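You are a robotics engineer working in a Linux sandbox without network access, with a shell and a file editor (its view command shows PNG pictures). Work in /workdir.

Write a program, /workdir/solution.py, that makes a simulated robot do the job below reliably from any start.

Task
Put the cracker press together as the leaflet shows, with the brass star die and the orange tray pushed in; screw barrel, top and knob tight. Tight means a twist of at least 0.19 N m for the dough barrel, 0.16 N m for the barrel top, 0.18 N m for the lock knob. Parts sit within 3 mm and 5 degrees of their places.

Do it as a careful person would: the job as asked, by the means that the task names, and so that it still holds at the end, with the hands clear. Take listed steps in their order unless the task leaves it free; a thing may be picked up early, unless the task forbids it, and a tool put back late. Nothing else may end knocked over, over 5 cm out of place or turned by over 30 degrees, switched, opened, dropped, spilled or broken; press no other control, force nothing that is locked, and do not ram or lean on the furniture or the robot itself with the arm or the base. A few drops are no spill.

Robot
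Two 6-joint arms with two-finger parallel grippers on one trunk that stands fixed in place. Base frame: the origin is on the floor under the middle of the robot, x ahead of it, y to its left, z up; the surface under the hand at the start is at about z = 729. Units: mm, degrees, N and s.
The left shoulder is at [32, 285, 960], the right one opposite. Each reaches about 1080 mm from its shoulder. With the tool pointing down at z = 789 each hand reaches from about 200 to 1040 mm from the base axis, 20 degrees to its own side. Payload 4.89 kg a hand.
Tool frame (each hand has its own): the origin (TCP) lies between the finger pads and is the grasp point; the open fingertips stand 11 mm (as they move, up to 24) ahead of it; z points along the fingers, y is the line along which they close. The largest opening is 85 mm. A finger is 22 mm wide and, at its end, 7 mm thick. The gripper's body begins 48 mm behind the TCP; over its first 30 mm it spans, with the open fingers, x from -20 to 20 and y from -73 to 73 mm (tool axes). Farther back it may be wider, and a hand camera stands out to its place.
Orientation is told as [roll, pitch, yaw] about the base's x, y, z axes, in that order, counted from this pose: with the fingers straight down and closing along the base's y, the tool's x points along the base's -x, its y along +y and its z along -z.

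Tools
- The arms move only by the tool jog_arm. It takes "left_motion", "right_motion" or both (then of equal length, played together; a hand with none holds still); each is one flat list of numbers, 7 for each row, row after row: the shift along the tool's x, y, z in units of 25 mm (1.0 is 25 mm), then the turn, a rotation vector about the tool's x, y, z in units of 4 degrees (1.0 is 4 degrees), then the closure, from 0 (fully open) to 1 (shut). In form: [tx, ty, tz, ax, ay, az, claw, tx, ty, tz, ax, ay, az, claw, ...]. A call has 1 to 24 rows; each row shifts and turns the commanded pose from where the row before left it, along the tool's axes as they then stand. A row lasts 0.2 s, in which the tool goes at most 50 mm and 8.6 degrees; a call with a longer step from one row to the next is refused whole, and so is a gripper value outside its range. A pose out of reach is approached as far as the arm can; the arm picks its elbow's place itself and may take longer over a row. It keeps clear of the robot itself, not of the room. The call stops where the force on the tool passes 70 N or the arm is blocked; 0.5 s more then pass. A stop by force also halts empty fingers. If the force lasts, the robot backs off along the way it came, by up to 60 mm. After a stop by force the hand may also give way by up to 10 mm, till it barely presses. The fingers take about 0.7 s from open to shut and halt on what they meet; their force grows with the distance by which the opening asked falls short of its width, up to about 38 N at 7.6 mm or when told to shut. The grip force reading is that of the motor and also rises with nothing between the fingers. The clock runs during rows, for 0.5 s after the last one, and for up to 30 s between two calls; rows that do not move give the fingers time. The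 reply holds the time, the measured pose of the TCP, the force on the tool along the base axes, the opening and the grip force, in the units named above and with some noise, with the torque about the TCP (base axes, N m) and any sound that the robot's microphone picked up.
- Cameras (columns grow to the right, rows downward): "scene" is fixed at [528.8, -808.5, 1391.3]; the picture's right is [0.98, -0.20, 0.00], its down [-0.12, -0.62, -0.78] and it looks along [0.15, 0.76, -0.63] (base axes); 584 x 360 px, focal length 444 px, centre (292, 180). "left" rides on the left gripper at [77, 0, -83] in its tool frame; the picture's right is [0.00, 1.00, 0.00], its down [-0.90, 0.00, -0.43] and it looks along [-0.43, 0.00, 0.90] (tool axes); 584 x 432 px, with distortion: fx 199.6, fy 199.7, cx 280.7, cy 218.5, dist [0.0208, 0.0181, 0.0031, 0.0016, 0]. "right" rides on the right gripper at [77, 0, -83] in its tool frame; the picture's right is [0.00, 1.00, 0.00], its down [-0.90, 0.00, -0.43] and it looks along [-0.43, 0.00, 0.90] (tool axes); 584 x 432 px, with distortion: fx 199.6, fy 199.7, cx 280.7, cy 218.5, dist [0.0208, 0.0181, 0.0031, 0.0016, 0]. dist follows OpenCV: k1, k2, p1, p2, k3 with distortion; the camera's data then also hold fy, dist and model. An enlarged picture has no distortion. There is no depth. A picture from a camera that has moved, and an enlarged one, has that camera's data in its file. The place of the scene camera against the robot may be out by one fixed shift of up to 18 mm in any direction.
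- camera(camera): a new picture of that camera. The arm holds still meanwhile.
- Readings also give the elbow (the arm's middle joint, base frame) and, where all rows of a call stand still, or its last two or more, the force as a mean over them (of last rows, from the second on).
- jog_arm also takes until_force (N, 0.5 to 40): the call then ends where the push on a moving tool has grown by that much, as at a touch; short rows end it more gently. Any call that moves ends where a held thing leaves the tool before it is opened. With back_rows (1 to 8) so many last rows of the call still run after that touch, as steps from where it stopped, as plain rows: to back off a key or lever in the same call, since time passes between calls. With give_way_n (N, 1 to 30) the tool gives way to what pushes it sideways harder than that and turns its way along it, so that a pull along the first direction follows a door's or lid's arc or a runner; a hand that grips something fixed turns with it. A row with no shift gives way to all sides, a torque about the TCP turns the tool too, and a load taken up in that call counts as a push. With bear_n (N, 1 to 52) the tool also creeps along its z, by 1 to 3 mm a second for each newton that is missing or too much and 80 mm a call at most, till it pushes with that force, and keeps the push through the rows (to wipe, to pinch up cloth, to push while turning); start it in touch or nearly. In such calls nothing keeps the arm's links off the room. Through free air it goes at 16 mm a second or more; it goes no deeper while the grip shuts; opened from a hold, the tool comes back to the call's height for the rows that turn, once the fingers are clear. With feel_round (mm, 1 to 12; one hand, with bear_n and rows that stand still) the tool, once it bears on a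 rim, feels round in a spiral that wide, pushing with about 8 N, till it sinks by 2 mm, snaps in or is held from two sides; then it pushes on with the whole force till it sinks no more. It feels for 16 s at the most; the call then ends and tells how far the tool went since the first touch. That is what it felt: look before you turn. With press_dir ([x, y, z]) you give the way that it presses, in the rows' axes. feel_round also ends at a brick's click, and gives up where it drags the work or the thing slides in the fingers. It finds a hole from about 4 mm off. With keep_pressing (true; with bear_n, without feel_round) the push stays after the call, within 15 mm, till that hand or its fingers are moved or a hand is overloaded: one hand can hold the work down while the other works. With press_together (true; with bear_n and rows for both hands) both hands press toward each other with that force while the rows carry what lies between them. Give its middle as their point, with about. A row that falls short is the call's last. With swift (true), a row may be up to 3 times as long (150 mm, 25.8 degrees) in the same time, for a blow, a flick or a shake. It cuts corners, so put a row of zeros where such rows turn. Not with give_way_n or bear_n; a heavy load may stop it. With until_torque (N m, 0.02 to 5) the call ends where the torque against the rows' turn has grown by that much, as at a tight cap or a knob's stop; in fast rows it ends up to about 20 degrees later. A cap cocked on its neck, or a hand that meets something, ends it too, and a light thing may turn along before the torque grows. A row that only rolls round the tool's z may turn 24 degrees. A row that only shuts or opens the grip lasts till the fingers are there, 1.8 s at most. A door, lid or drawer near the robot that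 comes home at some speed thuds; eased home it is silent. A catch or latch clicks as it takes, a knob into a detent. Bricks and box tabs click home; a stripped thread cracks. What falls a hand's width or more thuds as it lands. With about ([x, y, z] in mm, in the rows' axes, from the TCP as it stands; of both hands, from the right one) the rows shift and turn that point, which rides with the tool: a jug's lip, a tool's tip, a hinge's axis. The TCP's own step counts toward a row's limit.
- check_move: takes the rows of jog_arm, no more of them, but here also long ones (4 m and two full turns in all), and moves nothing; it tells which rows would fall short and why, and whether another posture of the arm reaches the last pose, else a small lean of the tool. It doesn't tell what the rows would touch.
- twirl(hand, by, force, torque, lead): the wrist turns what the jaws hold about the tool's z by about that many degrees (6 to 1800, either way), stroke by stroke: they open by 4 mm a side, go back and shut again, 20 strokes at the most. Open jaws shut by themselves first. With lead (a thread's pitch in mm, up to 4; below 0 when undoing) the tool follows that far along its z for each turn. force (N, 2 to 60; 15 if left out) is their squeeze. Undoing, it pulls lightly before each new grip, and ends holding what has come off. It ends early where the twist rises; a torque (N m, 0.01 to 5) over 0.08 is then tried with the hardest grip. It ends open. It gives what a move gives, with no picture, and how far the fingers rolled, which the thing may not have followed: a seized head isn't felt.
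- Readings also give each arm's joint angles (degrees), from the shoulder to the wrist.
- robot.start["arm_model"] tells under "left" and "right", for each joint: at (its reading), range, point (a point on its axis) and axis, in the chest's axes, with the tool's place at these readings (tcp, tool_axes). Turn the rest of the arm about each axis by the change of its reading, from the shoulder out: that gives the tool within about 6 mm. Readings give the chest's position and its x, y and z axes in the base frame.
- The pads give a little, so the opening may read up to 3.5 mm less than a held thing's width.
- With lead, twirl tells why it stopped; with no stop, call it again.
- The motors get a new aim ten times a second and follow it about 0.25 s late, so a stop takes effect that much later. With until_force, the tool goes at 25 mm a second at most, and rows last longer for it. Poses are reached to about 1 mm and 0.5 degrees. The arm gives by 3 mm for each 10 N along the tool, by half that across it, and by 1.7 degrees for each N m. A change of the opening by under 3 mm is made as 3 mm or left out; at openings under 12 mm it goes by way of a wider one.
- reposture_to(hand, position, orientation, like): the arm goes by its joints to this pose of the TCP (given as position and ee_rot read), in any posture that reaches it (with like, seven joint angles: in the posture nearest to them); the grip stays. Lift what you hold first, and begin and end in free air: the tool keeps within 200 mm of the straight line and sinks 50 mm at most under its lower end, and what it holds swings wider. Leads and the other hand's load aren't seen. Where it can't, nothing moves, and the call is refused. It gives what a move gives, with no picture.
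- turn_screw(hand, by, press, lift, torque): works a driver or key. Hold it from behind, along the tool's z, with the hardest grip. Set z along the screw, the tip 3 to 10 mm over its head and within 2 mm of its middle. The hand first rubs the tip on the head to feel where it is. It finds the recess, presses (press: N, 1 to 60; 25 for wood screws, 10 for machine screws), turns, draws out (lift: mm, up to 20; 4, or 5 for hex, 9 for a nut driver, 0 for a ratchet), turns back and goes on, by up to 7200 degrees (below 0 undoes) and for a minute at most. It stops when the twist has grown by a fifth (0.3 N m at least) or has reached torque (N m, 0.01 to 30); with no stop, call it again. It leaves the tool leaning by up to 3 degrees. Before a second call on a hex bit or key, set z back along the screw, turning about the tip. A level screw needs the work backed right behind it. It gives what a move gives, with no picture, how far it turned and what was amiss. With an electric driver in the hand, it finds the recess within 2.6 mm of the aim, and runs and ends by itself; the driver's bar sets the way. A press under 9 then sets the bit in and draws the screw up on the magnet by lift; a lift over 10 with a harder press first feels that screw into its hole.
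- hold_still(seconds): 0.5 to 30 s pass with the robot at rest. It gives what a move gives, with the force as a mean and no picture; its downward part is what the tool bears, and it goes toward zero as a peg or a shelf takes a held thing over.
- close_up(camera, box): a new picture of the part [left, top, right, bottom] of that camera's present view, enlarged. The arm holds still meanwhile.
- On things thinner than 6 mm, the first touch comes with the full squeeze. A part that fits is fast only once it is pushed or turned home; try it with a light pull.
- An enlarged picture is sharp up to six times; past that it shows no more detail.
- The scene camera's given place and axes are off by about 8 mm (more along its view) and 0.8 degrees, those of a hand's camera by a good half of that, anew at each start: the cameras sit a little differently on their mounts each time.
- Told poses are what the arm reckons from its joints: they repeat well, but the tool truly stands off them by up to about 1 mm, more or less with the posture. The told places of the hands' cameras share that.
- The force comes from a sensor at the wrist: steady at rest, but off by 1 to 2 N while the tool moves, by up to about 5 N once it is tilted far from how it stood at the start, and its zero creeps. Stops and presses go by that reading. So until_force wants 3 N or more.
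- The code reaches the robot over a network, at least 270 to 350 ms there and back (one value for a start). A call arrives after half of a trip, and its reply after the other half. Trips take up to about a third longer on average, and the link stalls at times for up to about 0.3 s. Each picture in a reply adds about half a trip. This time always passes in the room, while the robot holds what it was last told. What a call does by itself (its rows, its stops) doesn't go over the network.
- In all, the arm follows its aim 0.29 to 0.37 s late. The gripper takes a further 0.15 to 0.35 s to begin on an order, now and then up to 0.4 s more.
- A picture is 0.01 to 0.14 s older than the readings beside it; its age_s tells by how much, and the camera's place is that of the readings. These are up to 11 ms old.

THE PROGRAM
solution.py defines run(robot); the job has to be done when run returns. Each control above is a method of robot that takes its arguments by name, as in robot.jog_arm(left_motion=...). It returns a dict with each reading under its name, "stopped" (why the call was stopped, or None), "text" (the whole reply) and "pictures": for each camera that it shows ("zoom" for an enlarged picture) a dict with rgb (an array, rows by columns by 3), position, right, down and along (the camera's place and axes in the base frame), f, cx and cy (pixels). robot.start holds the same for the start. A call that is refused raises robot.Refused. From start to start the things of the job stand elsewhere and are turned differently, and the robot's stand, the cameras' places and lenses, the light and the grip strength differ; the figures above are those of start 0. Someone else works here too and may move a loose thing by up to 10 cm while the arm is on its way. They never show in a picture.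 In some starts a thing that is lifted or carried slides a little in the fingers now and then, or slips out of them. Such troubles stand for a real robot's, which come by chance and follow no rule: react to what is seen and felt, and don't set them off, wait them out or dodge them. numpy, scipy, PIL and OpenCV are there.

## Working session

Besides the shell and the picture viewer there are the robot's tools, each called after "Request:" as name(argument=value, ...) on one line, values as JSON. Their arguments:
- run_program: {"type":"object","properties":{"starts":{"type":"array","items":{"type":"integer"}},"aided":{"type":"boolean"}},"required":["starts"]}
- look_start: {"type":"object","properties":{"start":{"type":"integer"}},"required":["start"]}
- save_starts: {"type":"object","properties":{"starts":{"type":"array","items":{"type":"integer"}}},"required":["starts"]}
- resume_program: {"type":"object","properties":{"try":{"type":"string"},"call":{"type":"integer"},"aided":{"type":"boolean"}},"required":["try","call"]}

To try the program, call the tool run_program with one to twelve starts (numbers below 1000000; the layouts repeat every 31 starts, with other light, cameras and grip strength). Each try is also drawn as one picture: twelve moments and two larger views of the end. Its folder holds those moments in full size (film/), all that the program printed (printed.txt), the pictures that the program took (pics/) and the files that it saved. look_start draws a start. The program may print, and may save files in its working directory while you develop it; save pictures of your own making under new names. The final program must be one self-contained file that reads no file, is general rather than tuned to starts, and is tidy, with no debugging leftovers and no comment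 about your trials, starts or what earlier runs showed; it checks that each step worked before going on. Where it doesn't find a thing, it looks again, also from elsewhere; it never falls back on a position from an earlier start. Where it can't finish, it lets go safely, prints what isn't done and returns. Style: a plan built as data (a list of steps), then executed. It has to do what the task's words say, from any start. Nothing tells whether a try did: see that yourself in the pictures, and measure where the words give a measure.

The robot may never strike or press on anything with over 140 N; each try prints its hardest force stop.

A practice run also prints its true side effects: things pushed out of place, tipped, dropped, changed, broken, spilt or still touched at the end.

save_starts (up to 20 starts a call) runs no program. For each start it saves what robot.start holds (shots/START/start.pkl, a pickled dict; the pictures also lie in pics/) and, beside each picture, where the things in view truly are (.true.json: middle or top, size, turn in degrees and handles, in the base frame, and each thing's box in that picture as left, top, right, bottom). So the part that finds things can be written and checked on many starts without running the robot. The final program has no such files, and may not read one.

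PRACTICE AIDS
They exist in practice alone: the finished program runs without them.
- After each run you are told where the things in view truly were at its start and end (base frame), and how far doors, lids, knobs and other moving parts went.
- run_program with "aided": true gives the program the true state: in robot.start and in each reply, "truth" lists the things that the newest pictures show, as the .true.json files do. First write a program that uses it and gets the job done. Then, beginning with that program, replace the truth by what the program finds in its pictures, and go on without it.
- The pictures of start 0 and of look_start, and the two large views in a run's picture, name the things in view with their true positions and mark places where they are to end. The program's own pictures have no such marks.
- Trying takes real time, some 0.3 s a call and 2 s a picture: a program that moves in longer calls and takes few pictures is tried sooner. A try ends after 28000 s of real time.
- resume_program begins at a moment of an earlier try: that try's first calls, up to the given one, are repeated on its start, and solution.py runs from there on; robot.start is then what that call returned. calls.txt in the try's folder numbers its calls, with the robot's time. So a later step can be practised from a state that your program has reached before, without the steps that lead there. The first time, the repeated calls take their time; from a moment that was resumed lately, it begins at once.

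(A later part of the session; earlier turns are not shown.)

Request:
run_program(starts=[124,125,126,129,134,135,136,137,139], aided=true)

```text
start 124: the program ran to its end; ended at 1739 s after 661 calls; force stops 0; side effects: none; picture: runs/039_start124/film.png
truly, at the start (base frame, mm): press stand middle [869.0, -90.0, 772.0], turned -174.0 degrees; catch tray middle [896.0, 174.0, 743.0], turned 172.0 degrees; star die middle [814.0, 128.0, 741.0], turned 93.0 degrees; plunger middle [716.0, 64.0, 800.0], turned 79.0 degrees; plunger handle middle [583.0, -343.0, 740.0], turned 64.0 degrees; dough barrel middle [969.0, -214.0, 752.0], turned -131.0 degrees; barrel top middle [786.0, -337.0, 745.0], turned 152.0 degrees; lock knob middle [651.0, -308.0, 743.0], turned 147.0 degrees; ribbon die middle [732.0, 178.0, 741.0], turned -62.0 degrees; brown mailer left inner wall middle [666.0, -611.0, 728.0], turned to 0.0 degrees (shut 90.0, open 0.0); brown mailer left front ear middle [574.0, -665.0, 728.0], turned to -0.0 degrees (shut 90.0, open 0.0); brown mailer left wall top middle [664.0, -640.0, 728.0], turned to 0.0 degrees (shut 90.0, open 0.0); press parts board middle [747.0, -311.0, 730.0], turned -102.0 degrees; press parts board middle [824.0, 138.0, 730.0], turned -87.0 degrees; brown mailer left outer wall middle [661.0, -670.0, 728.0], turned to 0.0 degrees (shut 90.0, open 0.0)
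truly, at the end (base frame, mm): press stand middle [814.0, -91.0, 772.0], turned 171.0 degrees; catch tray middle [815.0, -92.0, 747.0], turned 171.0 degrees; star die middle [811.0, -111.0, 821.0], turned 171.0 degrees; plunger middle [811.0, -110.0, 893.0], turned 166.0 degrees; plunger handle middle [811.0, -110.0, 939.0], turned 169.0 degrees; dough barrel middle [811.0, -111.0, 857.0], turned 125.0 degrees; barrel top middle [811.0, -111.0, 906.0], turned 109.0 degrees; lock knob middle [811.0, -110.0, 956.0], turned 147.0 degrees
truly, parts that move: brown mailer left inner wall turns from 90 (shut) to 0 (open) degrees: 0 at the start, 0 to 0 on the way, 0 at the end; brown mailer left front ear turns from 90 (shut) to 0 (open) degrees: -0 at the start, -0 to -0 on the way, -0 at the end; brown mailer left wall top turns from 90 (shut) to 0 (open) degrees: 0 at the start, 0 to 0 on the way, 0 at the end; brown mailer left outer wall turns from 90 (shut) to 0 (open) degrees: 0 at the start, 0 to 0 on the way, 0 at the end; brown mailer left lid wing turns from 90 (shut) to 0 (open) degrees: 0 at the start, 0 to 0 on the way, 0 at the end; brown mailer left back ear turns from 90 (shut) to 0 (open) degrees: 0 at the start, 0 to 0 on the way, 0 at the end; brown mailer back wall turns from 90 (shut) to 0 (open) degrees: -0 at the start, -0 to -0 on the way, -0 at the end; brown mailer front wall turns from 90 (shut) to 0 (open) degrees: 0 at the start, 0 to 0 on the way, 0 at the end
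put the handle on the shank: the handle does not sit in its place
put the handle on the shank: the handle does not sit in its place
The press is assembled.

start 125: the program ran to its end; ended at 1926 s after 730 calls; force stops 0; side effects: none; picture: runs/039_start125/film.png
truly, at the start (base frame, mm): press stand middle [917.0, 94.0, 770.0], turned 97.0 degrees; catch tray middle [903.0, 424.0, 741.0], turned -140.0 degrees; star die middle [927.0, 223.0, 731.0], turned 23.0 degrees; plunger middle [783.0, 300.0, 798.0], turned 82.0 degrees; plunger handle middle [694.0, -6.0, 739.0], turned 82.0 degrees; dough barrel middle [889.0, -215.0, 755.0], turned -96.0 degrees; barrel top middle [730.0, -144.0, 743.0], turned -122.0 degrees; lock knob middle [909.0, -96.0, 741.0], turned -22.0 degrees; ribbon die middle [717.0, 422.0, 739.0], turned -73.0 degrees; press parts board middle [799.0, 364.0, 728.0], turned -98.0 degrees; press parts board middle [802.0, -116.0, 728.0], turned -88.0 degrees; brown mailer left inner wall middle [812.0, -426.0, 726.0], turned to 0.0 degrees (shut 90.0, open 0.0)
truly, at the end (base frame, mm): press stand middle [726.0, 148.0, 770.0], turned 97.0 degrees; catch tray middle [725.0, 147.0, 745.0], turned 97.0 degrees; star die middle [706.0, 145.0, 819.0], turned 96.0 degrees; plunger middle [706.0, 145.0, 891.0], turned -84.0 degrees; plunger handle middle [706.0, 145.0, 937.0], turned -83.0 degrees; dough barrel middle [706.0, 145.0, 855.0], turned -172.0 degrees; barrel top middle [706.0, 145.0, 904.0], turned 95.0 degrees; lock knob middle [706.0, 145.0, 954.0], turned -87.0 degrees; ribbon die middle [717.0, 422.0, 739.0], turned -73.0 degrees
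truly, parts that move: brown mailer left inner wall turns from 90 (shut) to 0 (open) degrees: 0 at the start, 0 to 0 on the way, 0 at the end; brown mailer left front ear turns from 90 (shut) to 0 (open) degrees: -0 at the start, -0 to -0 on the way, -0 at the end; brown mailer left wall top turns from 90 (shut) to 0 (open) degrees: 0 at the start, 0 to 0 on the way, 0 at the end; brown mailer left outer wall turns from 90 (shut) to 0 (open) degrees: 0 at the start, 0 to 0 on the way, 0 at the end; brown mailer left back ear turns from 90 (shut) to 0 (open) degrees: 0 at the start, 0 to 0 on the way, 0 at the end; brown mailer left lid wing turns from 90 (shut) to 0 (open) degrees: 0 at the start, 0 to 0 on the way, 0 at the end; brown mailer back wall turns from 90 (shut) to 0 (open) degrees: -0 at the start, -0 to -0 on the way, -0 at the end
slide the tray in: the stand is no longer where it was
put the handle on the shank: the handle has slid in the fingers
The press is assembled.

start 126: the program ran to its end; ended at 1946 s after 754 calls; force stops 0; side effects: none; picture: runs/039_start126/film.png
truly, at the start (base frame, mm): press stand middle [888.0, -53.0, 781.0], turned 89.0 degrees; catch tray middle [838.0, 278.0, 752.0], turned -44.0 degrees; star die middle [848.0, 141.0, 749.0], turned 36.0 degrees; plunger middle [1006.0, 199.0, 769.0], turned 149.0 degrees; plunger handle middle [694.0, -184.0, 751.0], turned 21.0 degrees; dough barrel middle [763.0, -300.0, 769.0], turned 173.0 degrees; barrel top middle [629.0, -322.0, 754.0], turned 54.0 degrees; lock knob middle [893.0, -237.0, 747.0], turned 113.0 degrees; brown mailer left inner wall middle [661.0, -547.0, 736.0], turned to 0.0 degrees (shut 90.0, open 0.0); brown mailer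 left wall top middle [657.0, -577.0, 736.0], turned to 0.0 degrees (shut 90.0, open 0.0); press parts board middle [735.0, -265.0, 739.0], turned -103.0 degrees; brown mailer left outer wall middle [654.0, -606.0, 736.0], turned to 0.0 degrees (shut 90.0, open 0.0); brown mailer left front ear middle [567.0, -599.0, 736.0], turned to -0.0 degrees (shut 90.0, open 0.0); brown mailer left back ear middle [740.0, -620.0, 736.0], turned to 0.0 degrees (shut 90.0, open 0.0); ribbon die middle [708.0, 282.0, 749.0], turned -83.0 degrees; press parts board middle [779.0, 211.0, 739.0], turned -108.0 degrees
truly, at the end (base frame, mm): press stand middle [702.0, -61.0, 781.0], turned 70.0 degrees; catch tray middle [701.0, -61.0, 756.0], turned -110.0 degrees; star die middle [683.0, -54.0, 829.0], turned -169.0 degrees; plunger middle [683.0, -54.0, 901.0], turned 158.0 degrees; plunger handle middle [682.0, -54.0, 948.0], turned -110.0 degrees; dough barrel middle [683.0, -54.0, 866.0], turned 176.0 degrees; barrel top middle [683.0, -54.0, 915.0], turned -6.0 degrees; lock knob middle [683.0, -54.0, 964.0], turned 61.0 degrees; brown mailer left front ear middle [567.0, -599.0, 736.0], turned to -0.0 degrees (shut 90.0, open 0.0); brown mailer left inner wall middle [661.0, -547.0, 736.0], turned to 0.0 degrees (shut 90.0, open 0.0); ribbon die middle [708.0, 282.0, 749.0], turned -83.0 degrees; brown mailer left wall top middle [657.0, -577.0, 736.0], turned to 0.0 degrees (shut 90.0, open 0.0)
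truly, parts that move: brown mailer left inner wall turns from 90 (shut) to 0 (open) degrees: 0 at the start, 0 to 0 on the way, 0 at the end; brown mailer left wall top turns from 90 (shut) to 0 (open) degrees: 0 at the start, 0 to 0 on the way, 0 at the end; brown mailer left outer wall turns from 90 (shut) to 0 (open) degrees: 0 at the start, 0 to 0 on the way, 0 at the end; brown mailer left front ear turns from 90 (shut) to 0 (open) degrees: -0 at the start, -0 to -0 on the way, -0 at the end; brown mailer left back ear turns from 90 (shut) to 0 (open) degrees: 0 at the start, 0 to 0 on the way, 0 at the end; brown mailer left lid wing turns from 90 (shut) to 0 (open) degrees: 0 at the start, 0 to 0 on the way, 0 at the end; brown mailer back wall turns from 90 (shut) to 0 (open) degrees: -0 at the start, -0 to -0 on the way, -0 at the end; brown mailer front wall turns from 90 (shut) to 0 (open) degrees: 0 at the start, 0 to 0 on the way, 0 at the end
set the knob on the stud: the knob has slid in the fingers
The press is assembled.

start 129: the program ran to its end; ended at 1673 s after 647 calls; force stops 0; side effects: none; picture: runs/039_start129/film.png
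truly, at the start (base frame, mm): press stand middle [800.0, -126.0, 774.0], turned 13.0 degrees; catch tray middle [840.0, 196.0, 744.0], turned -93.0 degrees; star die middle [667.0, 18.0, 742.0], turned 49.0 degrees; plunger middle [895.0, 13.0, 801.0], turned 101.0 degrees; plunger handle middle [628.0, -207.0, 743.0], turned 112.0 degrees; dough barrel middle [580.0, -371.0, 758.0], turned -135.0 degrees; barrel top middle [831.0, -271.0, 747.0], turned 88.0 degrees; lock knob middle [598.0, -303.0, 744.0], turned -120.0 degrees; press parts board middle [728.0, -330.0, 732.0], turned -97.0 degrees; ribbon die middle [694.0, 156.0, 742.0], turned -74.0 degrees; brown mailer left inner wall middle [651.0, -638.0, 729.0], turned to 0.0 degrees (shut 90.0, open 0.0); press parts board middle [776.0, 97.0, 732.0], turned -99.0 degrees; brown mailer left wall top middle [647.0, -668.0, 729.0], turned to 0.0 degrees (shut 90.0, open 0.0); brown mailer left front ear middle [557.0, -690.0, 729.0], turned to -0.0 degrees (shut 90.0, open 0.0); brown mailer left outer wall middle [643.0, -697.0, 729.0], turned to 0.0 degrees (shut 90.0, open 0.0)
truly, at the end (base frame, mm): press stand middle [749.0, -125.0, 774.0], turned -1.0 degrees; catch tray middle [750.0, -124.0, 749.0], turned -1.0 degrees; star die middle [749.0, -105.0, 822.0], turned -121.0 degrees; plunger middle [750.0, -105.0, 894.0], turned 176.0 degrees; plunger handle middle [750.0, -105.0, 941.0], turned 0.0 degrees; dough barrel middle [750.0, -105.0, 859.0], turned -137.0 degrees; barrel top middle [750.0, -105.0, 908.0], turned -174.0 degrees; lock knob middle [750.0, -105.0, 957.0], turned -156.0 degrees
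truly, parts that move: brown mailer left inner wall turns from 90 (shut) to 0 (open) degrees: 0 at the start, 0 to 0 on the way, 0 at the end; brown mailer left wall top turns from 90 (shut) to 0 (open) degrees: 0 at the start, 0 to 0 on the way, 0 at the end; brown mailer left front ear turns from 90 (shut) to 0 (open) degrees: -0 at the start, -0 to -0 on the way, -0 at the end; brown mailer left outer wall turns from 90 (shut) to 0 (open) degrees: 0 at the start, 0 to 0 on the way, 0 at the end; brown mailer left back ear turns from 90 (shut) to 0 (open) degrees: 0 at the start, 0 to 0 on the way, 0 at the end; brown mailer front wall turns from 90 (shut) to 0 (open) degrees: 0 at the start, 0 to 0 on the way, 0 at the end; brown mailer left lid wing turns from 90 (shut) to 0 (open) degrees: 0 at the start, 0 to 0 on the way, 0 at the end
The press is assembled.

start 134: the program ran to its end; ended at 1614 s after 635 calls; force stops 0; side effects: none; picture: runs/039_start134/film.png
truly, at the start (base frame, mm): press stand middle [883.0, 32.0, 769.0], turned -88.0 degrees; catch tray middle [976.0, 330.0, 740.0], turned 106.0 degrees; star die middle [853.0, 180.0, 737.0], turned 49.0 degrees; plunger middle [1001.0, 234.0, 796.0], turned -127.0 degrees; plunger handle middle [713.0, -188.0, 739.0], turned -94.0 degrees; dough barrel middle [947.0, -202.0, 756.0], turned -162.0 degrees; barrel top middle [802.0, -253.0, 742.0], turned 88.0 degrees; lock knob middle [681.0, -51.0, 731.0], turned -131.0 degrees; press parts board middle [846.0, -177.0, 727.0], turned -87.0 degrees; ribbon die middle [793.0, 320.0, 737.0], turned -67.0 degrees; brown mailer left inner wall middle [777.0, -474.0, 724.0], turned to 0.0 degrees (shut 90.0, open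 0.0); brown mailer left front ear middle [688.0, -532.0, 724.0], turned to -0.0 degrees (shut 90.0, open 0.0); brown mailer left wall top middle [776.0, -503.0, 724.0], turned to 0.0 degrees (shut 90.0, open 0.0); brown mailer left outer wall middle [774.0, -533.0, 724.0], turned to 0.0 degrees (shut 90.0, open 0.0)
truly, at the end (base frame, mm): press stand middle [792.0, 59.0, 769.0], turned -80.0 degrees; catch tray middle [792.0, 60.0, 744.0], turned 100.0 degrees; star die middle [811.0, 63.0, 817.0], turned 100.0 degrees; plunger middle [811.0, 63.0, 889.0], turned -82.0 degrees; plunger handle middle [812.0, 63.0, 936.0], turned -81.0 degrees; dough barrel middle [811.0, 63.0, 854.0], turned 168.0 degrees; barrel top middle [811.0, 63.0, 903.0], turned -29.0 degrees; lock knob middle [811.0, 63.0, 952.0], turned -72.0 degrees
truly, parts that move: brown mailer left inner wall turns from 90 (shut) to 0 (open) degrees: 0 at the start, 0 to 0 on the way, 0 at the end; brown mailer left front ear turns from 90 (shut) to 0 (open) degrees: -0 at the start, -0 to -0 on the way, -0 at the end; brown mailer left wall top turns from 90 (shut) to 0 (open) degrees: 0 at the start, 0 to 0 on the way, 0 at the end; brown mailer left outer wall turns from 90 (shut) to 0 (open) degrees: 0 at the start, 0 to 0 on the way, 0 at the end; brown mailer left back ear turns from 90 (shut) to 0 (open) degrees: 0 at the start, 0 to 0 on the way, 0 at the end; brown mailer left lid wing turns from 90 (shut) to 0 (open) degrees: 0 at the start, 0 to 0 on the way, 0 at the end; brown mailer lid turns from 90 (shut) to 0 (open) degrees: -0 at the start, -0 to -0 on the way, -0 at the end; brown mailer back wall turns from 90 (shut) to 0 (open) degrees: -0 at the start, -0 to -0 on the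 way, -0 at the end
The press is assembled.

start 135: the program ran to its end; ended at 1867 s after 694 calls; force stops 0; side effects: none; picture: runs/039_start135/film.png
truly, at the start (base frame, mm): press stand middle [846.0, 122.0, 775.0], turned -57.0 degrees; catch tray middle [795.0, 453.0, 746.0], turned -82.0 degrees; star die middle [806.0, 281.0, 744.0], turned 33.0 degrees; plunger middle [973.0, 384.0, 741.0], turned -75.0 degrees; plunger handle middle [670.0, -134.0, 745.0], turned -22.0 degrees; dough barrel middle [861.0, -160.0, 762.0], turned 175.0 degrees; barrel top middle [785.0, -46.0, 748.0], turned -76.0 degrees; lock knob middle [690.0, -213.0, 742.0], turned -33.0 degrees; ribbon die middle [651.0, 385.0, 744.0], turned -58.0 degrees; press parts board middle [777.0, -98.0, 733.0], turned -86.0 degrees; press parts board middle [746.0, 352.0, 733.0], turned -83.0 degrees; brown mailer left inner wall middle [747.0, -415.0, 731.0], turned to 0.0 degrees (shut 90.0, open 0.0); brown mailer left wall top middle [749.0, -444.0, 731.0], turned to 0.0 degrees (shut 90.0, open 0.0); brown mailer left front ear middle [664.0, -483.0, 731.0], turned to -0.0 degrees (shut 90.0, open 0.0); brown mailer left outer wall middle [751.0, -474.0, 731.0], turned to 0.0 degrees (shut 90.0, open 0.0)
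truly, at the end (base frame, mm): press stand middle [846.0, 122.0, 775.0], turned -57.0 degrees; catch tray middle [847.0, 121.0, 750.0], turned -57.0 degrees; star die middle [863.0, 132.0, 824.0], turned -117.0 degrees; plunger middle [863.0, 133.0, 896.0], turned 29.0 degrees; plunger handle middle [862.0, 132.0, 942.0], turned -59.0 degrees; dough barrel middle [863.0, 132.0, 860.0], turned 2.0 degrees; barrel top middle [863.0, 132.0, 909.0], turned -107.0 degrees; lock knob middle [863.0, 133.0, 959.0], turned -159.0 degrees; ribbon die middle [651.0, 385.0, 744.0], turned -58.0 degrees; brown mailer left front ear middle [664.0, -483.0, 731.0], turned to -0.0 degrees (shut 90.0, open 0.0)
truly, parts that move: brown mailer left inner wall turns from 90 (shut) to 0 (open) degrees: 0 at the start, 0 to 0 on the way, 0 at the end; brown mailer left wall top turns from 90 (shut) to 0 (open) degrees: 0 at the start, 0 to 0 on the way, 0 at the end; brown mailer left front ear turns from 90 (shut) to 0 (open) degrees: -0 at the start, -0 to -0 on the way, -0 at the end; brown mailer left outer wall turns from 90 (shut) to 0 (open) degrees: 0 at the start, 0 to 0 on the way, 0 at the end; brown mailer left back ear turns from 90 (shut) to 0 (open) degrees: 0 at the start, 0 to 0 on the way, 0 at the end; brown mailer left lid wing turns from 90 (shut) to 0 (open) degrees: 0 at the start, 0 to 0 on the way, 0 at the end; brown mailer front wall turns from 90 (shut) to 0 (open) degrees: 0 at the start, 0 to 0 on the way, 0 at the end
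lay the star die in the ring: the star die slipped out of the fingers
set the barrel on the ring: the barrel has slid in the fingers
The press is assembled.

start 136: the program ran to its end; ended at 2100 s after 790 calls; force stops 0; side effects: none; picture: runs/039_start136/film.png
truly, at the start (base frame, mm): press stand middle [860.0, 200.0, 774.0], turned 3.0 degrees; catch tray middle [866.0, 521.0, 745.0], turned 29.0 degrees; star die middle [866.0, 361.0, 742.0], turned 128.0 degrees; plunger middle [783.0, 352.0, 801.0], turned -152.0 degrees; plunger handle middle [689.0, 25.0, 744.0], turned 63.0 degrees; dough barrel middle [868.0, -61.0, 761.0], turned -24.0 degrees; barrel top middle [771.0, -146.0, 745.0], turned 113.0 degrees; lock knob middle [621.0, -86.0, 741.0], turned 126.0 degrees; press parts board middle [771.0, -35.0, 732.0], turned -94.0 degrees; brown mailer left inner wall middle [752.0, -346.0, 729.0], turned to 0.0 degrees (shut 90.0, open 0.0); ribbon die middle [670.0, 473.0, 742.0], turned -65.0 degrees; brown mailer left wall top middle [754.0, -376.0, 729.0], turned to 0.0 degrees (shut 90.0, open 0.0); brown mailer left front ear middle [671.0, -416.0, 729.0], turned to -0.0 degrees (shut 90.0, open 0.0); press parts board middle [760.0, 428.0, 732.0], turned -90.0 degrees; brown mailer left outer wall middle [757.0, -405.0, 729.0], turned to 0.0 degrees (shut 90.0, open 0.0); brown mailer left back ear middle [844.0, -400.0, 729.0], turned to 0.0 degrees (shut 90.0, open 0.0)
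truly, at the end (base frame, mm): press stand middle [860.0, 200.0, 774.0], turned 3.0 degrees; catch tray middle [860.0, 201.0, 749.0], turned -177.0 degrees; star die middle [860.0, 219.0, 822.0], turned -57.0 degrees; plunger middle [860.0, 219.0, 894.0], turned 90.0 degrees; plunger handle middle [860.0, 219.0, 941.0], turned -178.0 degrees; dough barrel middle [859.0, 220.0, 859.0], turned -162.0 degrees; barrel top middle [859.0, 220.0, 908.0], turned 169.0 degrees; lock knob middle [860.0, 219.0, 957.0], turned -141.0 degrees; ribbon die middle [670.0, 473.0, 742.0], turned -65.0 degrees; brown mailer left front ear middle [671.0, -416.0, 729.0], turned to -0.0 degrees (shut 90.0, open 0.0)
truly, parts that move: brown mailer left inner wall turns from 90 (shut) to 0 (open) degrees: 0 at the start, 0 to 0 on the way, 0 at the end; brown mailer left wall top turns from 90 (shut) to 0 (open) degrees: 0 at the start, 0 to 0 on the way, 0 at the end; brown mailer left front ear turns from 90 (shut) to 0 (open) degrees: -0 at the start, -0 to -0 on the way, -0 at the end; brown mailer left outer wall turns from 90 (shut) to 0 (open) degrees: 0 at the start, 0 to 0 on the way, 0 at the end; brown mailer left back ear turns from 90 (shut) to 0 (open) degrees: 0 at the start, 0 to 0 on the way, 0 at the end; brown mailer front wall turns from 90 (shut) to 0 (open) degrees: 0 at the start, 0 to 0 on the way, 0 at the end; brown mailer left lid wing turns from 90 (shut) to 0 (open) degrees: 0 at the start, 0 to 0 on the way, 0 at the end; brown mailer back wall turns from 90 (shut) to 0 (open) degrees: -0 at the start, -0 to -0 on the way, -0 at the end
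lay the star die in the ring: the star die slipped out of the fingers
lay the star die in the ring: the star die slipped out of the fingers
lay the star die in the ring: the star die slipped out of the fingers
set the barrel on the ring: the barrel slipped out of the fingers
set the barrel on the ring: the barrel slipped out of the fingers
put the handle on the shank: the handle slipped out of the fingers
set the knob on the stud: the knob has slid in the fingers
The press is assembled.

start 137: the program ran to its end; ended at 1460 s after 535 calls; force stops 0; side effects: none; picture: runs/039_start137/film.png
truly, at the start (base frame, mm): press stand middle [821.0, 63.0, 785.0], turned -80.0 degrees; catch tray middle [838.0, 389.0, 756.0], turned 61.0 degrees; star die middle [760.0, 189.0, 753.0], turned -131.0 degrees; plunger middle [1044.0, 418.0, 750.0], turned 90.0 degrees; plunger handle middle [763.0, -144.0, 755.0], turned 87.0 degrees; dough barrel middle [950.0, -173.0, 770.0], turned 18.0 degrees; barrel top middle [875.0, -102.0, 758.0], turned -56.0 degrees; lock knob middle [848.0, -200.0, 755.0], turned 52.0 degrees; ribbon die middle [739.0, 327.0, 753.0], turned -53.0 degrees; press parts board middle [822.0, -187.0, 743.0], turned -79.0 degrees; press parts board middle [837.0, 302.0, 743.0], turned -78.0 degrees; brown mailer left inner wall middle [803.0, -462.0, 740.0], turned to 0.0 degrees (shut 90.0, open 0.0); brown mailer left front ear middle [718.0, -526.0, 740.0], turned to -0.0 degrees (shut 90.0, open 0.0); brown mailer left wall top middle [804.0, -492.0, 740.0], turned to 0.0 degrees (shut 90.0, open 0.0); brown mailer left outer wall middle [804.0, -522.0, 740.0], turned to 0.0 degrees (shut 90.0, open 0.0)
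truly, at the end (base frame, mm): press stand middle [821.0, 63.0, 785.0], turned -80.0 degrees; catch tray middle [822.0, 62.0, 760.0], turned 100.0 degrees; star die middle [840.0, 67.0, 833.0], turned 40.0 degrees; plunger middle [840.0, 67.0, 905.0], turned 85.0 degrees; plunger handle middle [840.0, 67.0, 952.0], turned 86.0 degrees; dough barrel middle [841.0, 67.0, 870.0], turned -156.0 degrees; barrel top middle [841.0, 67.0, 919.0], turned -94.0 degrees; lock knob middle [840.0, 67.0, 974.0], turned 2.0 degrees; press parts board middle [822.0, -187.0, 743.0], turned -79.0 degrees; press parts board middle [837.0, 302.0, 743.0], turned -78.0 degrees; ribbon die middle [739.0, 327.0, 753.0], turned -53.0 degrees; press leaflet middle [1135.0, 83.0, 871.0], turned -88.0 degrees
truly, parts that move: brown mailer left inner wall turns from 90 (shut) to 0 (open) degrees: 0 at the start, 0 to 0 on the way, 0 at the end; brown mailer left front ear turns from 90 (shut) to 0 (open) degrees: -0 at the start, -0 to -0 on the way, -0 at the end; brown mailer left wall top turns from 90 (shut) to 0 (open) degrees: 0 at the start, 0 to 0 on the way, 0 at the end; brown mailer left outer wall turns from 90 (shut) to 0 (open) degrees: 0 at the start, 0 to 0 on the way, 0 at the end; brown mailer left back ear turns from 90 (shut) to 0 (open) degrees: 0 at the start, 0 to 0 on the way, 0 at the end; brown mailer left lid wing turns from 90 (shut) to 0 (open) degrees: 0 at the start, 0 to 0 on the way, 0 at the end; brown mailer back wall turns from 90 (shut) to 0 (open) degrees: -0 at the start, -0 to -0 on the way, -0 at the end
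screw the knob tight: the left arm finds no free way
screw the knob tight: the left arm finds no free way
screw the knob tight: the left arm finds no free way
screw the knob tight: the left arm finds no free way
ABORT

start 139: the program ran to its end; ended at 1635 s after 639 calls; force stops 0; side effects: none; picture: runs/039_start139/film.png
truly, at the start (base frame, mm): press stand middle [795.0, -98.0, 777.0], turned -96.0 degrees; catch tray middle [919.0, 135.0, 748.0], turned 94.0 degrees; star die middle [757.0, 20.0, 746.0], turned -177.0 degrees; plunger middle [904.0, 17.0, 805.0], turned -111.0 degrees; plunger handle middle [648.0, -339.0, 747.0], turned 14.0 degrees; dough barrel middle [835.0, -350.0, 765.0], turned 165.0 degrees; barrel top middle [890.0, -239.0, 749.0], turned 34.0 degrees; lock knob middle [722.0, -240.0, 748.0], turned -127.0 degrees; press parts board middle [751.0, -305.0, 735.0], turned -100.0 degrees; ribbon die middle [707.0, 157.0, 746.0], turned -69.0 degrees; press parts board middle [794.0, 106.0, 735.0], turned -94.0 degrees; brown mailer left inner wall middle [705.0, -635.0, 733.0], turned to 0.0 degrees (shut 90.0, open 0.0)
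truly, at the end (base frame, mm): press stand middle [795.0, -98.0, 777.0], turned -96.0 degrees; catch tray middle [795.0, -99.0, 752.0], turned 84.0 degrees; star die middle [815.0, -101.0, 826.0], turned 84.0 degrees; plunger middle [815.0, -101.0, 898.0], turned 170.0 degrees; plunger handle middle [815.0, -101.0, 944.0], turned 82.0 degrees; dough barrel middle [814.0, -101.0, 862.0], turned -150.0 degrees; barrel top middle [814.0, -101.0, 911.0], turned 46.0 degrees; lock knob middle [815.0, -101.0, 961.0], turned 172.0 degrees
truly, parts that move: brown mailer left inner wall turns from 90 (shut) to 0 (open) degrees: 0 at the start, 0 to 0 on the way, 0 at the end; brown mailer left back ear turns from 90 (shut) to 0 (open) degrees: 0 at the start, 0 to 0 on the way, 0 at the end; brown mailer left wall top turns from 90 (shut) to 0 (open) degrees: 0 at the start, 0 to 0 on the way, 0 at the end; brown mailer left lid wing turns from 90 (shut) to 0 (open) degrees: 0 at the start, 0 to 0 on the way, 0 at the end; brown mailer left outer wall turns from 90 (shut) to 0 (open) degrees: 0 at the start, 0 to 0 on the way, 0 at the end; brown mailer left front ear turns from 90 (shut) to 0 (open) degrees: -0 at the start, -0 to -0 on the way, -0 at the end
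The press is assembled.
```

```bash
cd /workdir && ls && wc -l src/* && cat dev/lg dev/tq && cat dev/mk.py
```

```text
dev
pics
runs
shots
solution.py
src
start0
tmp
tools
  109 src/01_head.py
  110 src/02_shapes.py
  118 src/03_things.py
  272 src/04_arm.py
  295 src/05_vision.py
  132 src/06_finding.py
  132 src/07_grips.py
  201 src/08_handling.py
  346 src/09_mounting.py
   52 src/10_plan.py
 1767 total
#!/bin/bash
# lg run step [from] [to]
awk -v s="$2" '/^== /{f=($2==s)} f' /workdir/runs/$1/log.txt | grep -v 'face.travel\|park.travel\|scan_table.travel\|take.grip\|regrip.grip\|regrip.spin\|regrip.glide\|take.travel\|let_go.glide' | sed 's/  */ /g; s/\[ /[/g; s/ \]/]/g; s/stopped in row//; s/(\(left\|right\) hand)//; s/the torque grew.*/TORQUE/; s/true //' | awk '!(/study/ && p==$3){print} {p=(/study/)?$3:""}' | cut -c1-${W:-170} | sed -n "${3:-1},${4:-400}p"
#!/bin/bash
# torque trace of a step: kind roll-yaw:z:torque
awk -v s="$2" '/^== /{f=($2==s)} f' /workdir/runs/$1/log.txt | python -c "
import sys,re
o=''
for l in sys.stdin:
    m=re.match(r'(\d+) \d+s (\w) (\S+) \d+ \[(.*?)\] \[(.*?)\] F \[(.*?)\] Tz (\S+) w (\S+)',l)
    if l.startswith('!!'): o+='\n'+l.strip()
    elif '#' in l and 'study stand' not in l and 'anchor' not in l: o+='\n'+re.sub(' +',' ',l.strip())
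    elif m:
        k=m[3]; yaw=float(m[5].split()[2])
        if 'clasp' in k: o+=f'\n{m[1]} grip w{m[8]} z{m[4].split()[2]} {yaw:.0f}:{m[7]}'
        elif k.endswith('twist') and 'regrip' not in k: o+=f' {yaw:.0f}:{m[7]}'
        elif k.endswith('spin') and 'regrip' not in k and 'init' not in k: o+=f' S{yaw:.0f}:{m[7]}'+'!'*('stopped' in l)
print(o.replace(':0.',':.').replace('-0.','-.'))"
# mk.py [run first_step] [last_step]
import sys,glob,pickle,base64
src=''.join(open(f).read() for f in sorted(glob.glob('/workdir/src/[01]*.py')))
a=sys.argv[1:]
if a==['final']: open('/workdir/solution.py','w').write(src); sys.exit()
extra=''
if a and a[-1].endswith('.py'): extra=open(a.pop()).read()
res=None;first=0
if len(a)>=2:
    first=int(a[1]); S=pickle.load(open(f'/workdir/runs/{a[0]}/dev.pkl','rb'))['states'][first]; import json; S['lens']={h:json.load(open(glob.glob(f'/workdir/runs/*_{a[0][4:]}/pics/000_{h}.json')[0])) for h in('left','right')}; res=base64.b64encode(pickle.dumps(S)); print('resume',a[0],'call',S['n']); a=a[2:]
last=int(a[0])+1 if a else None
open('/workdir/solution.py','w').write(src+open('/workdir/dev/wrap.py').read()+f'RESUME={res!r}\nPLAN=PLAN[{first}:{last}]\n'+extra)
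```

```bash
cd /workdir && cat src/01* src/02* src/03*
```

```text
"""Assemble the cracker press as its leaflet shows."""
import collections
import contextlib
import functools
import itertools

import cv2
import numpy as np
from scipy import ndimage
from scipy.spatial.distance import cdist
from scipy.spatial.transform import Rotation

# ---------------------------------------------------------------- geometry
# A pose is a 4 x 4 matrix; lengths are mm and angles degrees.

X, Y, Z = np.eye(3)


def unit(v):
    v = np.asarray(v, float)
    return v / np.maximum(np.linalg.norm(v, axis=-1, keepdims=True), 1e-9)


def length(v):
    return float(np.linalg.norm(v))


def wrap(angle, period=360.0):
    return (angle + period / 2) % period - period / 2


def shift(x, y=None, z=None):
    pose = np.eye(4)
    pose[:3, 3] = x if y is None else (x, y, z)
    return pose


def turn(axis, angle, about=(0, 0, 0)):
    x, y, z = unit(axis)
    cross = np.array([[0, -z, y], [z, 0, -x], [-y, x, 0]])
    a = np.radians(angle)
    pose = np.eye(4)
    pose[:3, :3] += np.sin(a) * cross + (1 - np.cos(a)) * cross @ cross
    pose[:3, 3] = about - pose[:3, :3] @ about
    return pose


def inverse(pose):
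    back = np.eye(4)
    back[:3, :3] = pose[:3, :3].T
    back[:3, 3] = -pose[:3, 3] @ pose[:3, :3]
    return back


def carry(pose, points):
    """Points moved by a pose, or by each of a stack of poses."""
    offset = pose[:3, 3] if pose.ndim == 2 else pose[:, None, :3, 3]
    return np.asarray(points, float) @ pose[..., :3, :3].swapaxes(-1, -2) + offset


def place(pose):
    return pose[:3, 3].copy()


def angle_between(a, b):
    return float(np.degrees(np.arccos(np.clip(unit(a) @ unit(b), -1, 1))))


def heading(v):
    return float(np.degrees(np.arctan2(v[1], v[0])))


def tilt(pose):
    return angle_between(pose[:3, 2], Z)


def swing(a, b, about=(0, 0, 0)):
    """The shortest turn that takes the direction a to the direction b."""
    axis = np.cross(a, b)
    if length(axis) < 1e-6:
        axis = np.cross(a, (0.6, 0.8, 0.01))
    return turn(axis, angle_between(a, b), about)


def nudge(step, about=(0, 0, 0)):
    """The motion of six numbers: a shift and a rotation vector."""
    return shift(step[:3]) @ turn(step[3:], length(step[3:]), about)


def motion(start, end):
    """The six numbers that take one pose to another, in the first one's axes."""
    step = inverse(start) @ end
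    return np.r_[place(step), Rotation.from_matrix(step[:3, :3]).as_rotvec(degrees=True)]


def pointing_down(point, yaw=0.0):
    return shift(point) @ turn(Z, yaw) @ turn(Y, 180)


def slant(bearing, lean):
    """The direction that leans from straight down toward a bearing."""
    return carry(turn(Z, bearing) @ turn(Y, -lean), -Z)


def spun_like(goal, pose, period):
    """The goal turned about its z by as many periods as bring it nearest to a pose."""
    spin = heading((inverse(goal) @ pose)[:3, 0])
    return goal @ turn(Z, spin - wrap(spin, period))

# ------------------------------------------------------------------ shapes


def outline(half_x, half_y, corner, z, centre=(0, 0)):
    """A level rectangle with rounded corners, anticlockwise; a circle if all three sizes are equal."""
    if corner >= max(half_x, half_y):
        a = np.radians(np.arange(0, 360, 7.5))
        points = corner * np.c_[np.cos(a), np.sin(a)]
    else:
        points = np.array([(sx * (half_x - corner) + corner * np.cos(a), sy * (half_y - corner) + corner * np.sin(a))
                           for k, (sx, sy) in enumerate([(1, 1), (-1, 1), (-1, -1), (1, -1)])
                           for a in np.radians(90 * k + np.linspace(0, 90, 5 if corner > 0 else 1))])
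    return np.c_[points + centre, np.full(len(points), float(z))]


def circle(radius, z):
    return outline(radius, radius, radius, z)


class Solid:
    """A convex body: an outline extruded along z and drawn in as its profile of (inset, z) pairs says."""

    def __init__(self, half_x, half_y, corner, profile, centre):
        loops = np.array([outline(half_x - d, half_y - d, corner - d, z, centre) for d, z in profile])
        ahead = np.roll(loops, -1, axis=1)
        sides = unit(np.cross(ahead[:-1] - loops[:-1], loops[1:] - loops[:-1]))
        cap = np.tile(Z, (1, loops.shape[1], 1))
        faces = np.concatenate([-cap, sides, cap])
        self.edges = np.concatenate([
            np.stack([loops, ahead, faces[:-1], faces[1:]], 2).reshape(-1, 4, 3),
            np.stack([loops[:-1], loops[1:], sides, np.roll(sides, 1, 1)], 2).reshape(-1, 4, 3)])
        self.normals = np.vstack([sides.reshape(-1, 3), -Z, Z])
        self.offsets = (self.normals * np.vstack([loops[:-1].reshape(-1, 3), loops[0, 0], loops[-1, 0]])).sum(1)
        self.corners = loops.reshape(-1, 3)
        low, high = profile[0][1], profile[-1][1]
        self.middle = np.array([*centre, (low + high) / 2])
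        self.core = np.array([half_x - corner, half_y - corner, (high - low) / 2])
        self.corner = corner

    def distance(self, points):
        """The signed distance to the prism round the body."""
        x, y, z = np.moveaxis(np.abs(points - self.middle) - self.core, -1, 0)
        flat = np.hypot(np.maximum(x, 0), np.maximum(y, 0)) + np.minimum(np.maximum(x, y), 0) - self.corner
        return np.hypot(np.maximum(flat, 0), np.maximum(z, 0)) + np.minimum(np.maximum(flat, z), 0)

    def crossed(self, points, rays, margin):
        """Which stretches from points to points + rays pass through the body grown by margin."""
        rate = rays @ self.normals.T
        rate[np.abs(rate) < 1e-9] = 1e-9
        t = (self.offsets + margin - points @ self.normals.T) / rate
        return np.where(rate < 0, t, 0).max(1) < np.where(rate > 0, t, 1).min(1)


def lathe(*profile, centre=(0, 0)):
    """A solid of revolution from (radius, z) pairs."""
    widest = max(radius for radius, _ in profile)
    return Solid(widest, widest, widest, [(widest - radius, z) for radius, z in profile], centre)


def block(half_x, half_y, low, high, corner=0.0, ease=0.0, centre=(0, 0)):
    """A box; corner rounds its upright edges and ease its top and bottom ones."""
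    arc = [(ease * (1 - np.sin(a)), ease * (1 - np.cos(a))) for a in np.radians([0, 30, 60, 90] if ease else [0])]
    return Solid(half_x, half_y, corner, [(d, low + z) for d, z in arc] + [(d, high - z) for d, z in arc[::-1]], centre)


class Shape:
    """Solids and the marks on their top and bottom faces, sampled along every edge that a camera may see."""

    def __init__(self, solids, above=(), below=(), spacing=2.5):
        self.solids = solids
        edges = [solid.edges for solid in solids]
        for loops, facing in ((above, Z), (below, -Z)):
            for loop in loops:
                normal = np.tile(facing, (len(loop), 1))
                edges.append(np.stack([loop, np.roll(loop, -1, 0), normal, normal], 1))
        start, end, left, right = np.concatenate(edges).transpose(1, 0, 2)
        size = np.linalg.norm(end - start, axis=1)
        count = np.maximum(np.ceil(size / spacing).astype(int), 1)
        edge = np.repeat(np.arange(len(size)), count)
        along = np.concatenate([(np.arange(n) + 0.5) / n for n in count])
        self.points = start[edge] + along[:, None] * (end - start)[edge]
        self.tangents = unit(end - start)[edge]
        self.left, self.right = left[edge], right[edge]
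        bend = (self.left * self.right).sum(1)
        self.sharp = (bend < 0.75) | (self.left == self.right).all(1)
        self.share = (size / count)[edge] / spacing
        self.corners = np.vstack([solid.corners for solid in solids])
        self.middle = (self.corners.min(0) + self.corners.max(0)) / 2
        self.radius = np.linalg.norm(self.corners - self.middle, axis=1).max()
        self.height = self.corners[:, 2].max()
        self.skin = self.points[np.unique(np.round(self.points / (0.2 * self.radius + 3)), axis=0, return_index=True)[1]]

    def distance(self, points):
        return np.min([solid.distance(points) for solid in self.solids], 0)

    def crossed(self, points, rays, margin):
        return np.any([solid.crossed(points, rays, margin) for solid in self.solids], 0)

    def seen_from(self, eye):
        """Indices of the edge samples in sight, and their outward directions (zero off the silhouette)."""
        rays = eye - self.points
        a, b = (rays * self.left).sum(1) > 0, (rays * self.right).sum(1) > 0
        index = np.flatnonzero((a != b) | (self.sharp & a))
        index = index[~self.crossed(self.points[index], rays[index], -0.15)]
        out = unit(np.cross(self.tangents[index], rays[index]))
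        out *= np.sign((out * (self.left + self.right)[index]).sum(1))[:, None]
        backed = self.crossed(self.points[index] + 0.6 * out - rays[index], 2 * rays[index], 0)
        return index, out * (~backed & (a != b)[index])[:, None]


# ------------------------------------------------------------------ things
# Each thing's frame has its origin under its axis and z up; the stand's front is its -y.

STAR = np.array([(r * np.cos(a), r * np.sin(a), 0) for r, a in zip([12.9, 5.3] * 6, np.radians(np.arange(0, 360, 30)))])
DIE = lathe((19.4, 0), (20, 0.6), (20, 12.4), (19.4, 13))
BOARD = Shape([block(100, 140, 0, 8)], spacing=8)
SHAPES = {
    "stand": Shape([block(70, 75, 2, 12, 2.6, 2.5, (0, -20)), block(66, 32, 70, 80), lathe((23.7, 80), (23.7, 91)),
                    block(43, 2.6, 12, 22, centre=(0, 41.6)),
                    *[lathe((9, 12), (9, 70), centre=(x, 0)) for x in (-56, 56)],
                    *[block(2, 54.3, 12, 16.5, centre=(x, -15.4)) for x in (-41.2, 41.2)]], spacing=4),
    "tray": Shape([Solid(38, 58.2, 7.5, [(3, 0), (1.6, 0.6), (1, 2), (0, 16.8), (0.4, 17.6), (1.2, 18)], (0, 0))],
                  [outline(35.3, 55.5, 4.8, 17.5)]),
    "top": Shape([lathe((27, 0), (27, 16)), lathe((11, 16), (11, 22))], [circle(6.4, 22)], [circle(22.5, 0)]),
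    "star die": Shape([DIE], [STAR + 13 * Z], [STAR], spacing=1.5),
    "handle": Shape([block(58, 12, 0, 16, 3.1, 3)], [outline(4.6, 4.6, 0, 16)], [outline(4.6, 4.6, 0, 0)]),
    "knob": Shape([lathe((9, 0), (9, 3)), lathe((12.9, 3), (13.75, 10), (13, 15), (8, 16.4), (1, 17))], [], [circle(3.2, 0)],
                  spacing=1.5),
    "left board": BOARD,
    "right board": BOARD,
    "leaflet": Shape([block(210, 148, -2, 0, centre=(0, 148))], spacing=10),
    "barrel": Shape([lathe((28, 0), (28, 22), (22, 26)), lathe((22, 26), (22, 100))],
                    [circle(19, 100)], [circle(24.5, 0)]),
    "plunger": Shape([lathe((18.2, 0), (18.2, 13)), lathe((6, 13), (6, 104)), block(4, 4, 104, 118),
                      lathe((3, 118), (3, 131))]),
    "ribbon die": Shape([DIE], [outline(11, 0.8, 0, 13, (0, y)) for y in (-8, 0, 8)]),
}

# Colours as the logarithms of brightness, red over green and blue over green: their means and spreads.
WOOD = (4.55, 0.23, -0.35), (0.5, 0.06, 0.08)
TINTS = {
    "table": ((4.75, -0.08, 0.02), (0.6, 0.1, 0.1)),
    "stand": ((3.85, -0.57, -0.31), (0.6, 0.18, 0.13)),
    "tray": ((4.1, 0.43, -1.3), (0.9, 0.14, 0.35)),
    "top": ((4.0, 1.2, 0.04), (0.6, 0.3, 0.15)),
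    "star die": ((3.95, 0.19, -0.9), (0.55, 0.11, 0.22)),
    "handle": ((4.05, 0.39, -0.3), (0.45, 0.07, 0.08)),
    "knob": ((3.55, 0.0, 0.0), (0.35, 0.11, 0.11)),
    "left board": WOOD,
    "right board": WOOD,
    "leaflet": ((4.95, 0.03, -0.06), (0.5, 0.06, 0.06)),
    "barrel": ((4.6, 0.0, 0.0), (0.7, 0.13, 0.16)),
    "plunger": ((4.75, 0.04, -0.06), (0.6, 0.08, 0.1)),
    "ribbon die": ((4.45, -0.04, 0.05), (0.4, 0.1, 0.13)),
}
SHADE = np.array([0.87, 0.6, 0.5])   # what a hand's shadow leaves of a colour

# The tilts at which each thing may rest.
RESTS = {"stand": (0,), "tray": (0,), "top": (0, 18, 90, 160, 180), "star die": (0, 22, 90), "handle": (0, 90),
         "knob": (0, 35, 90, 145, 180), "left board": (0,), "right board": (0,), "leaflet": (60,),
         "barrel": (0, 94, 180), "plunger": (0, 28, 55, 76, 97), "ribbon die": (0, 22)}

# The turn about its axis that leaves each thing as it was; 1 for the round ones.
SYMMETRY = {"stand": 360, "tray": 180, "top": 1, "star die": 60, "handle": 180, "knob": 1, "left board": 180,
            "right board": 180, "leaflet": 360, "barrel": 1, "plunger": 1, "ribbon die": 180}


class Trouble(Exception):
    """Something went otherwise than planned; the step may be tried again."""


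class Thing:
    """A thing that lies on the table, or rides with a carrier: a hand or the stand."""

    def __init__(self, name):
        self.name, self.shape, self.views = name, SHAPES[name], []
        self.put(None)

    def put(self, pose, carrier=None):
        self.carrier, self.offset = carrier, inverse(carrier.pose) @ pose if carrier else pose

    @property
    def pose(self):
        return self.carrier.pose @ self.offset if self.carrier else self.offset

    @property
    def middle(self):
        return carry(self.pose, self.shape.middle)


class Cell:
    """The robot, its latest readings and what is known of the table."""

    def __init__(self, robot):
        self.robot = robot
        self.reading = robot.start
        self.lenses = robot.start["pictures"]
        self.arms = [Arm(self, "left"), Arm(self, "right")]
        self.things = {name: Thing(name) for name in SHAPES}
        self.stand = self.things["stand"]
        self.boards = [thing for thing in self.things.values() if thing.shape is BOARD]
        self.table, self.left_wall = 730.0, 520.0
        self.chance = np.random.default_rng(0)

    def call(self, control, **arguments):
        reply = getattr(self.robot, control)(**arguments)
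        if "left_position" in reply:
            self.reading = reply
        return reply

    def nearest_arm(self, point):
        return min(self.arms, key=lambda arm: arm.distance(point))

    def obstacles(self, ignore=()):
        return [thing for thing in self.things.values() if thing.pose is not None and thing not in ignore
                and thing.carrier not in [*ignore, *self.arms]]

    def clearance(self, centres, radii, ignore=(), enough=60.0):
        """For each set of spheres, its distance to the table, the wall and the things, up to enough."""
        gaps = np.minimum(np.minimum(centres[..., 2] - self.table, self.left_wall - centres[..., 1]) - radii, enough)
        radii = np.broadcast_to(radii, gaps.shape)
        for thing in self.obstacles(ignore):
            near = ((centres - thing.middle) ** 2).sum(-1) < (thing.shape.radius + radii + enough) ** 2
            if near.any():
                distance = thing.shape.distance(carry(inverse(thing.pose), centres[near]))
                gaps[near] = np.minimum(gaps[near], distance - radii[near])
        return gaps.min(-1)
```

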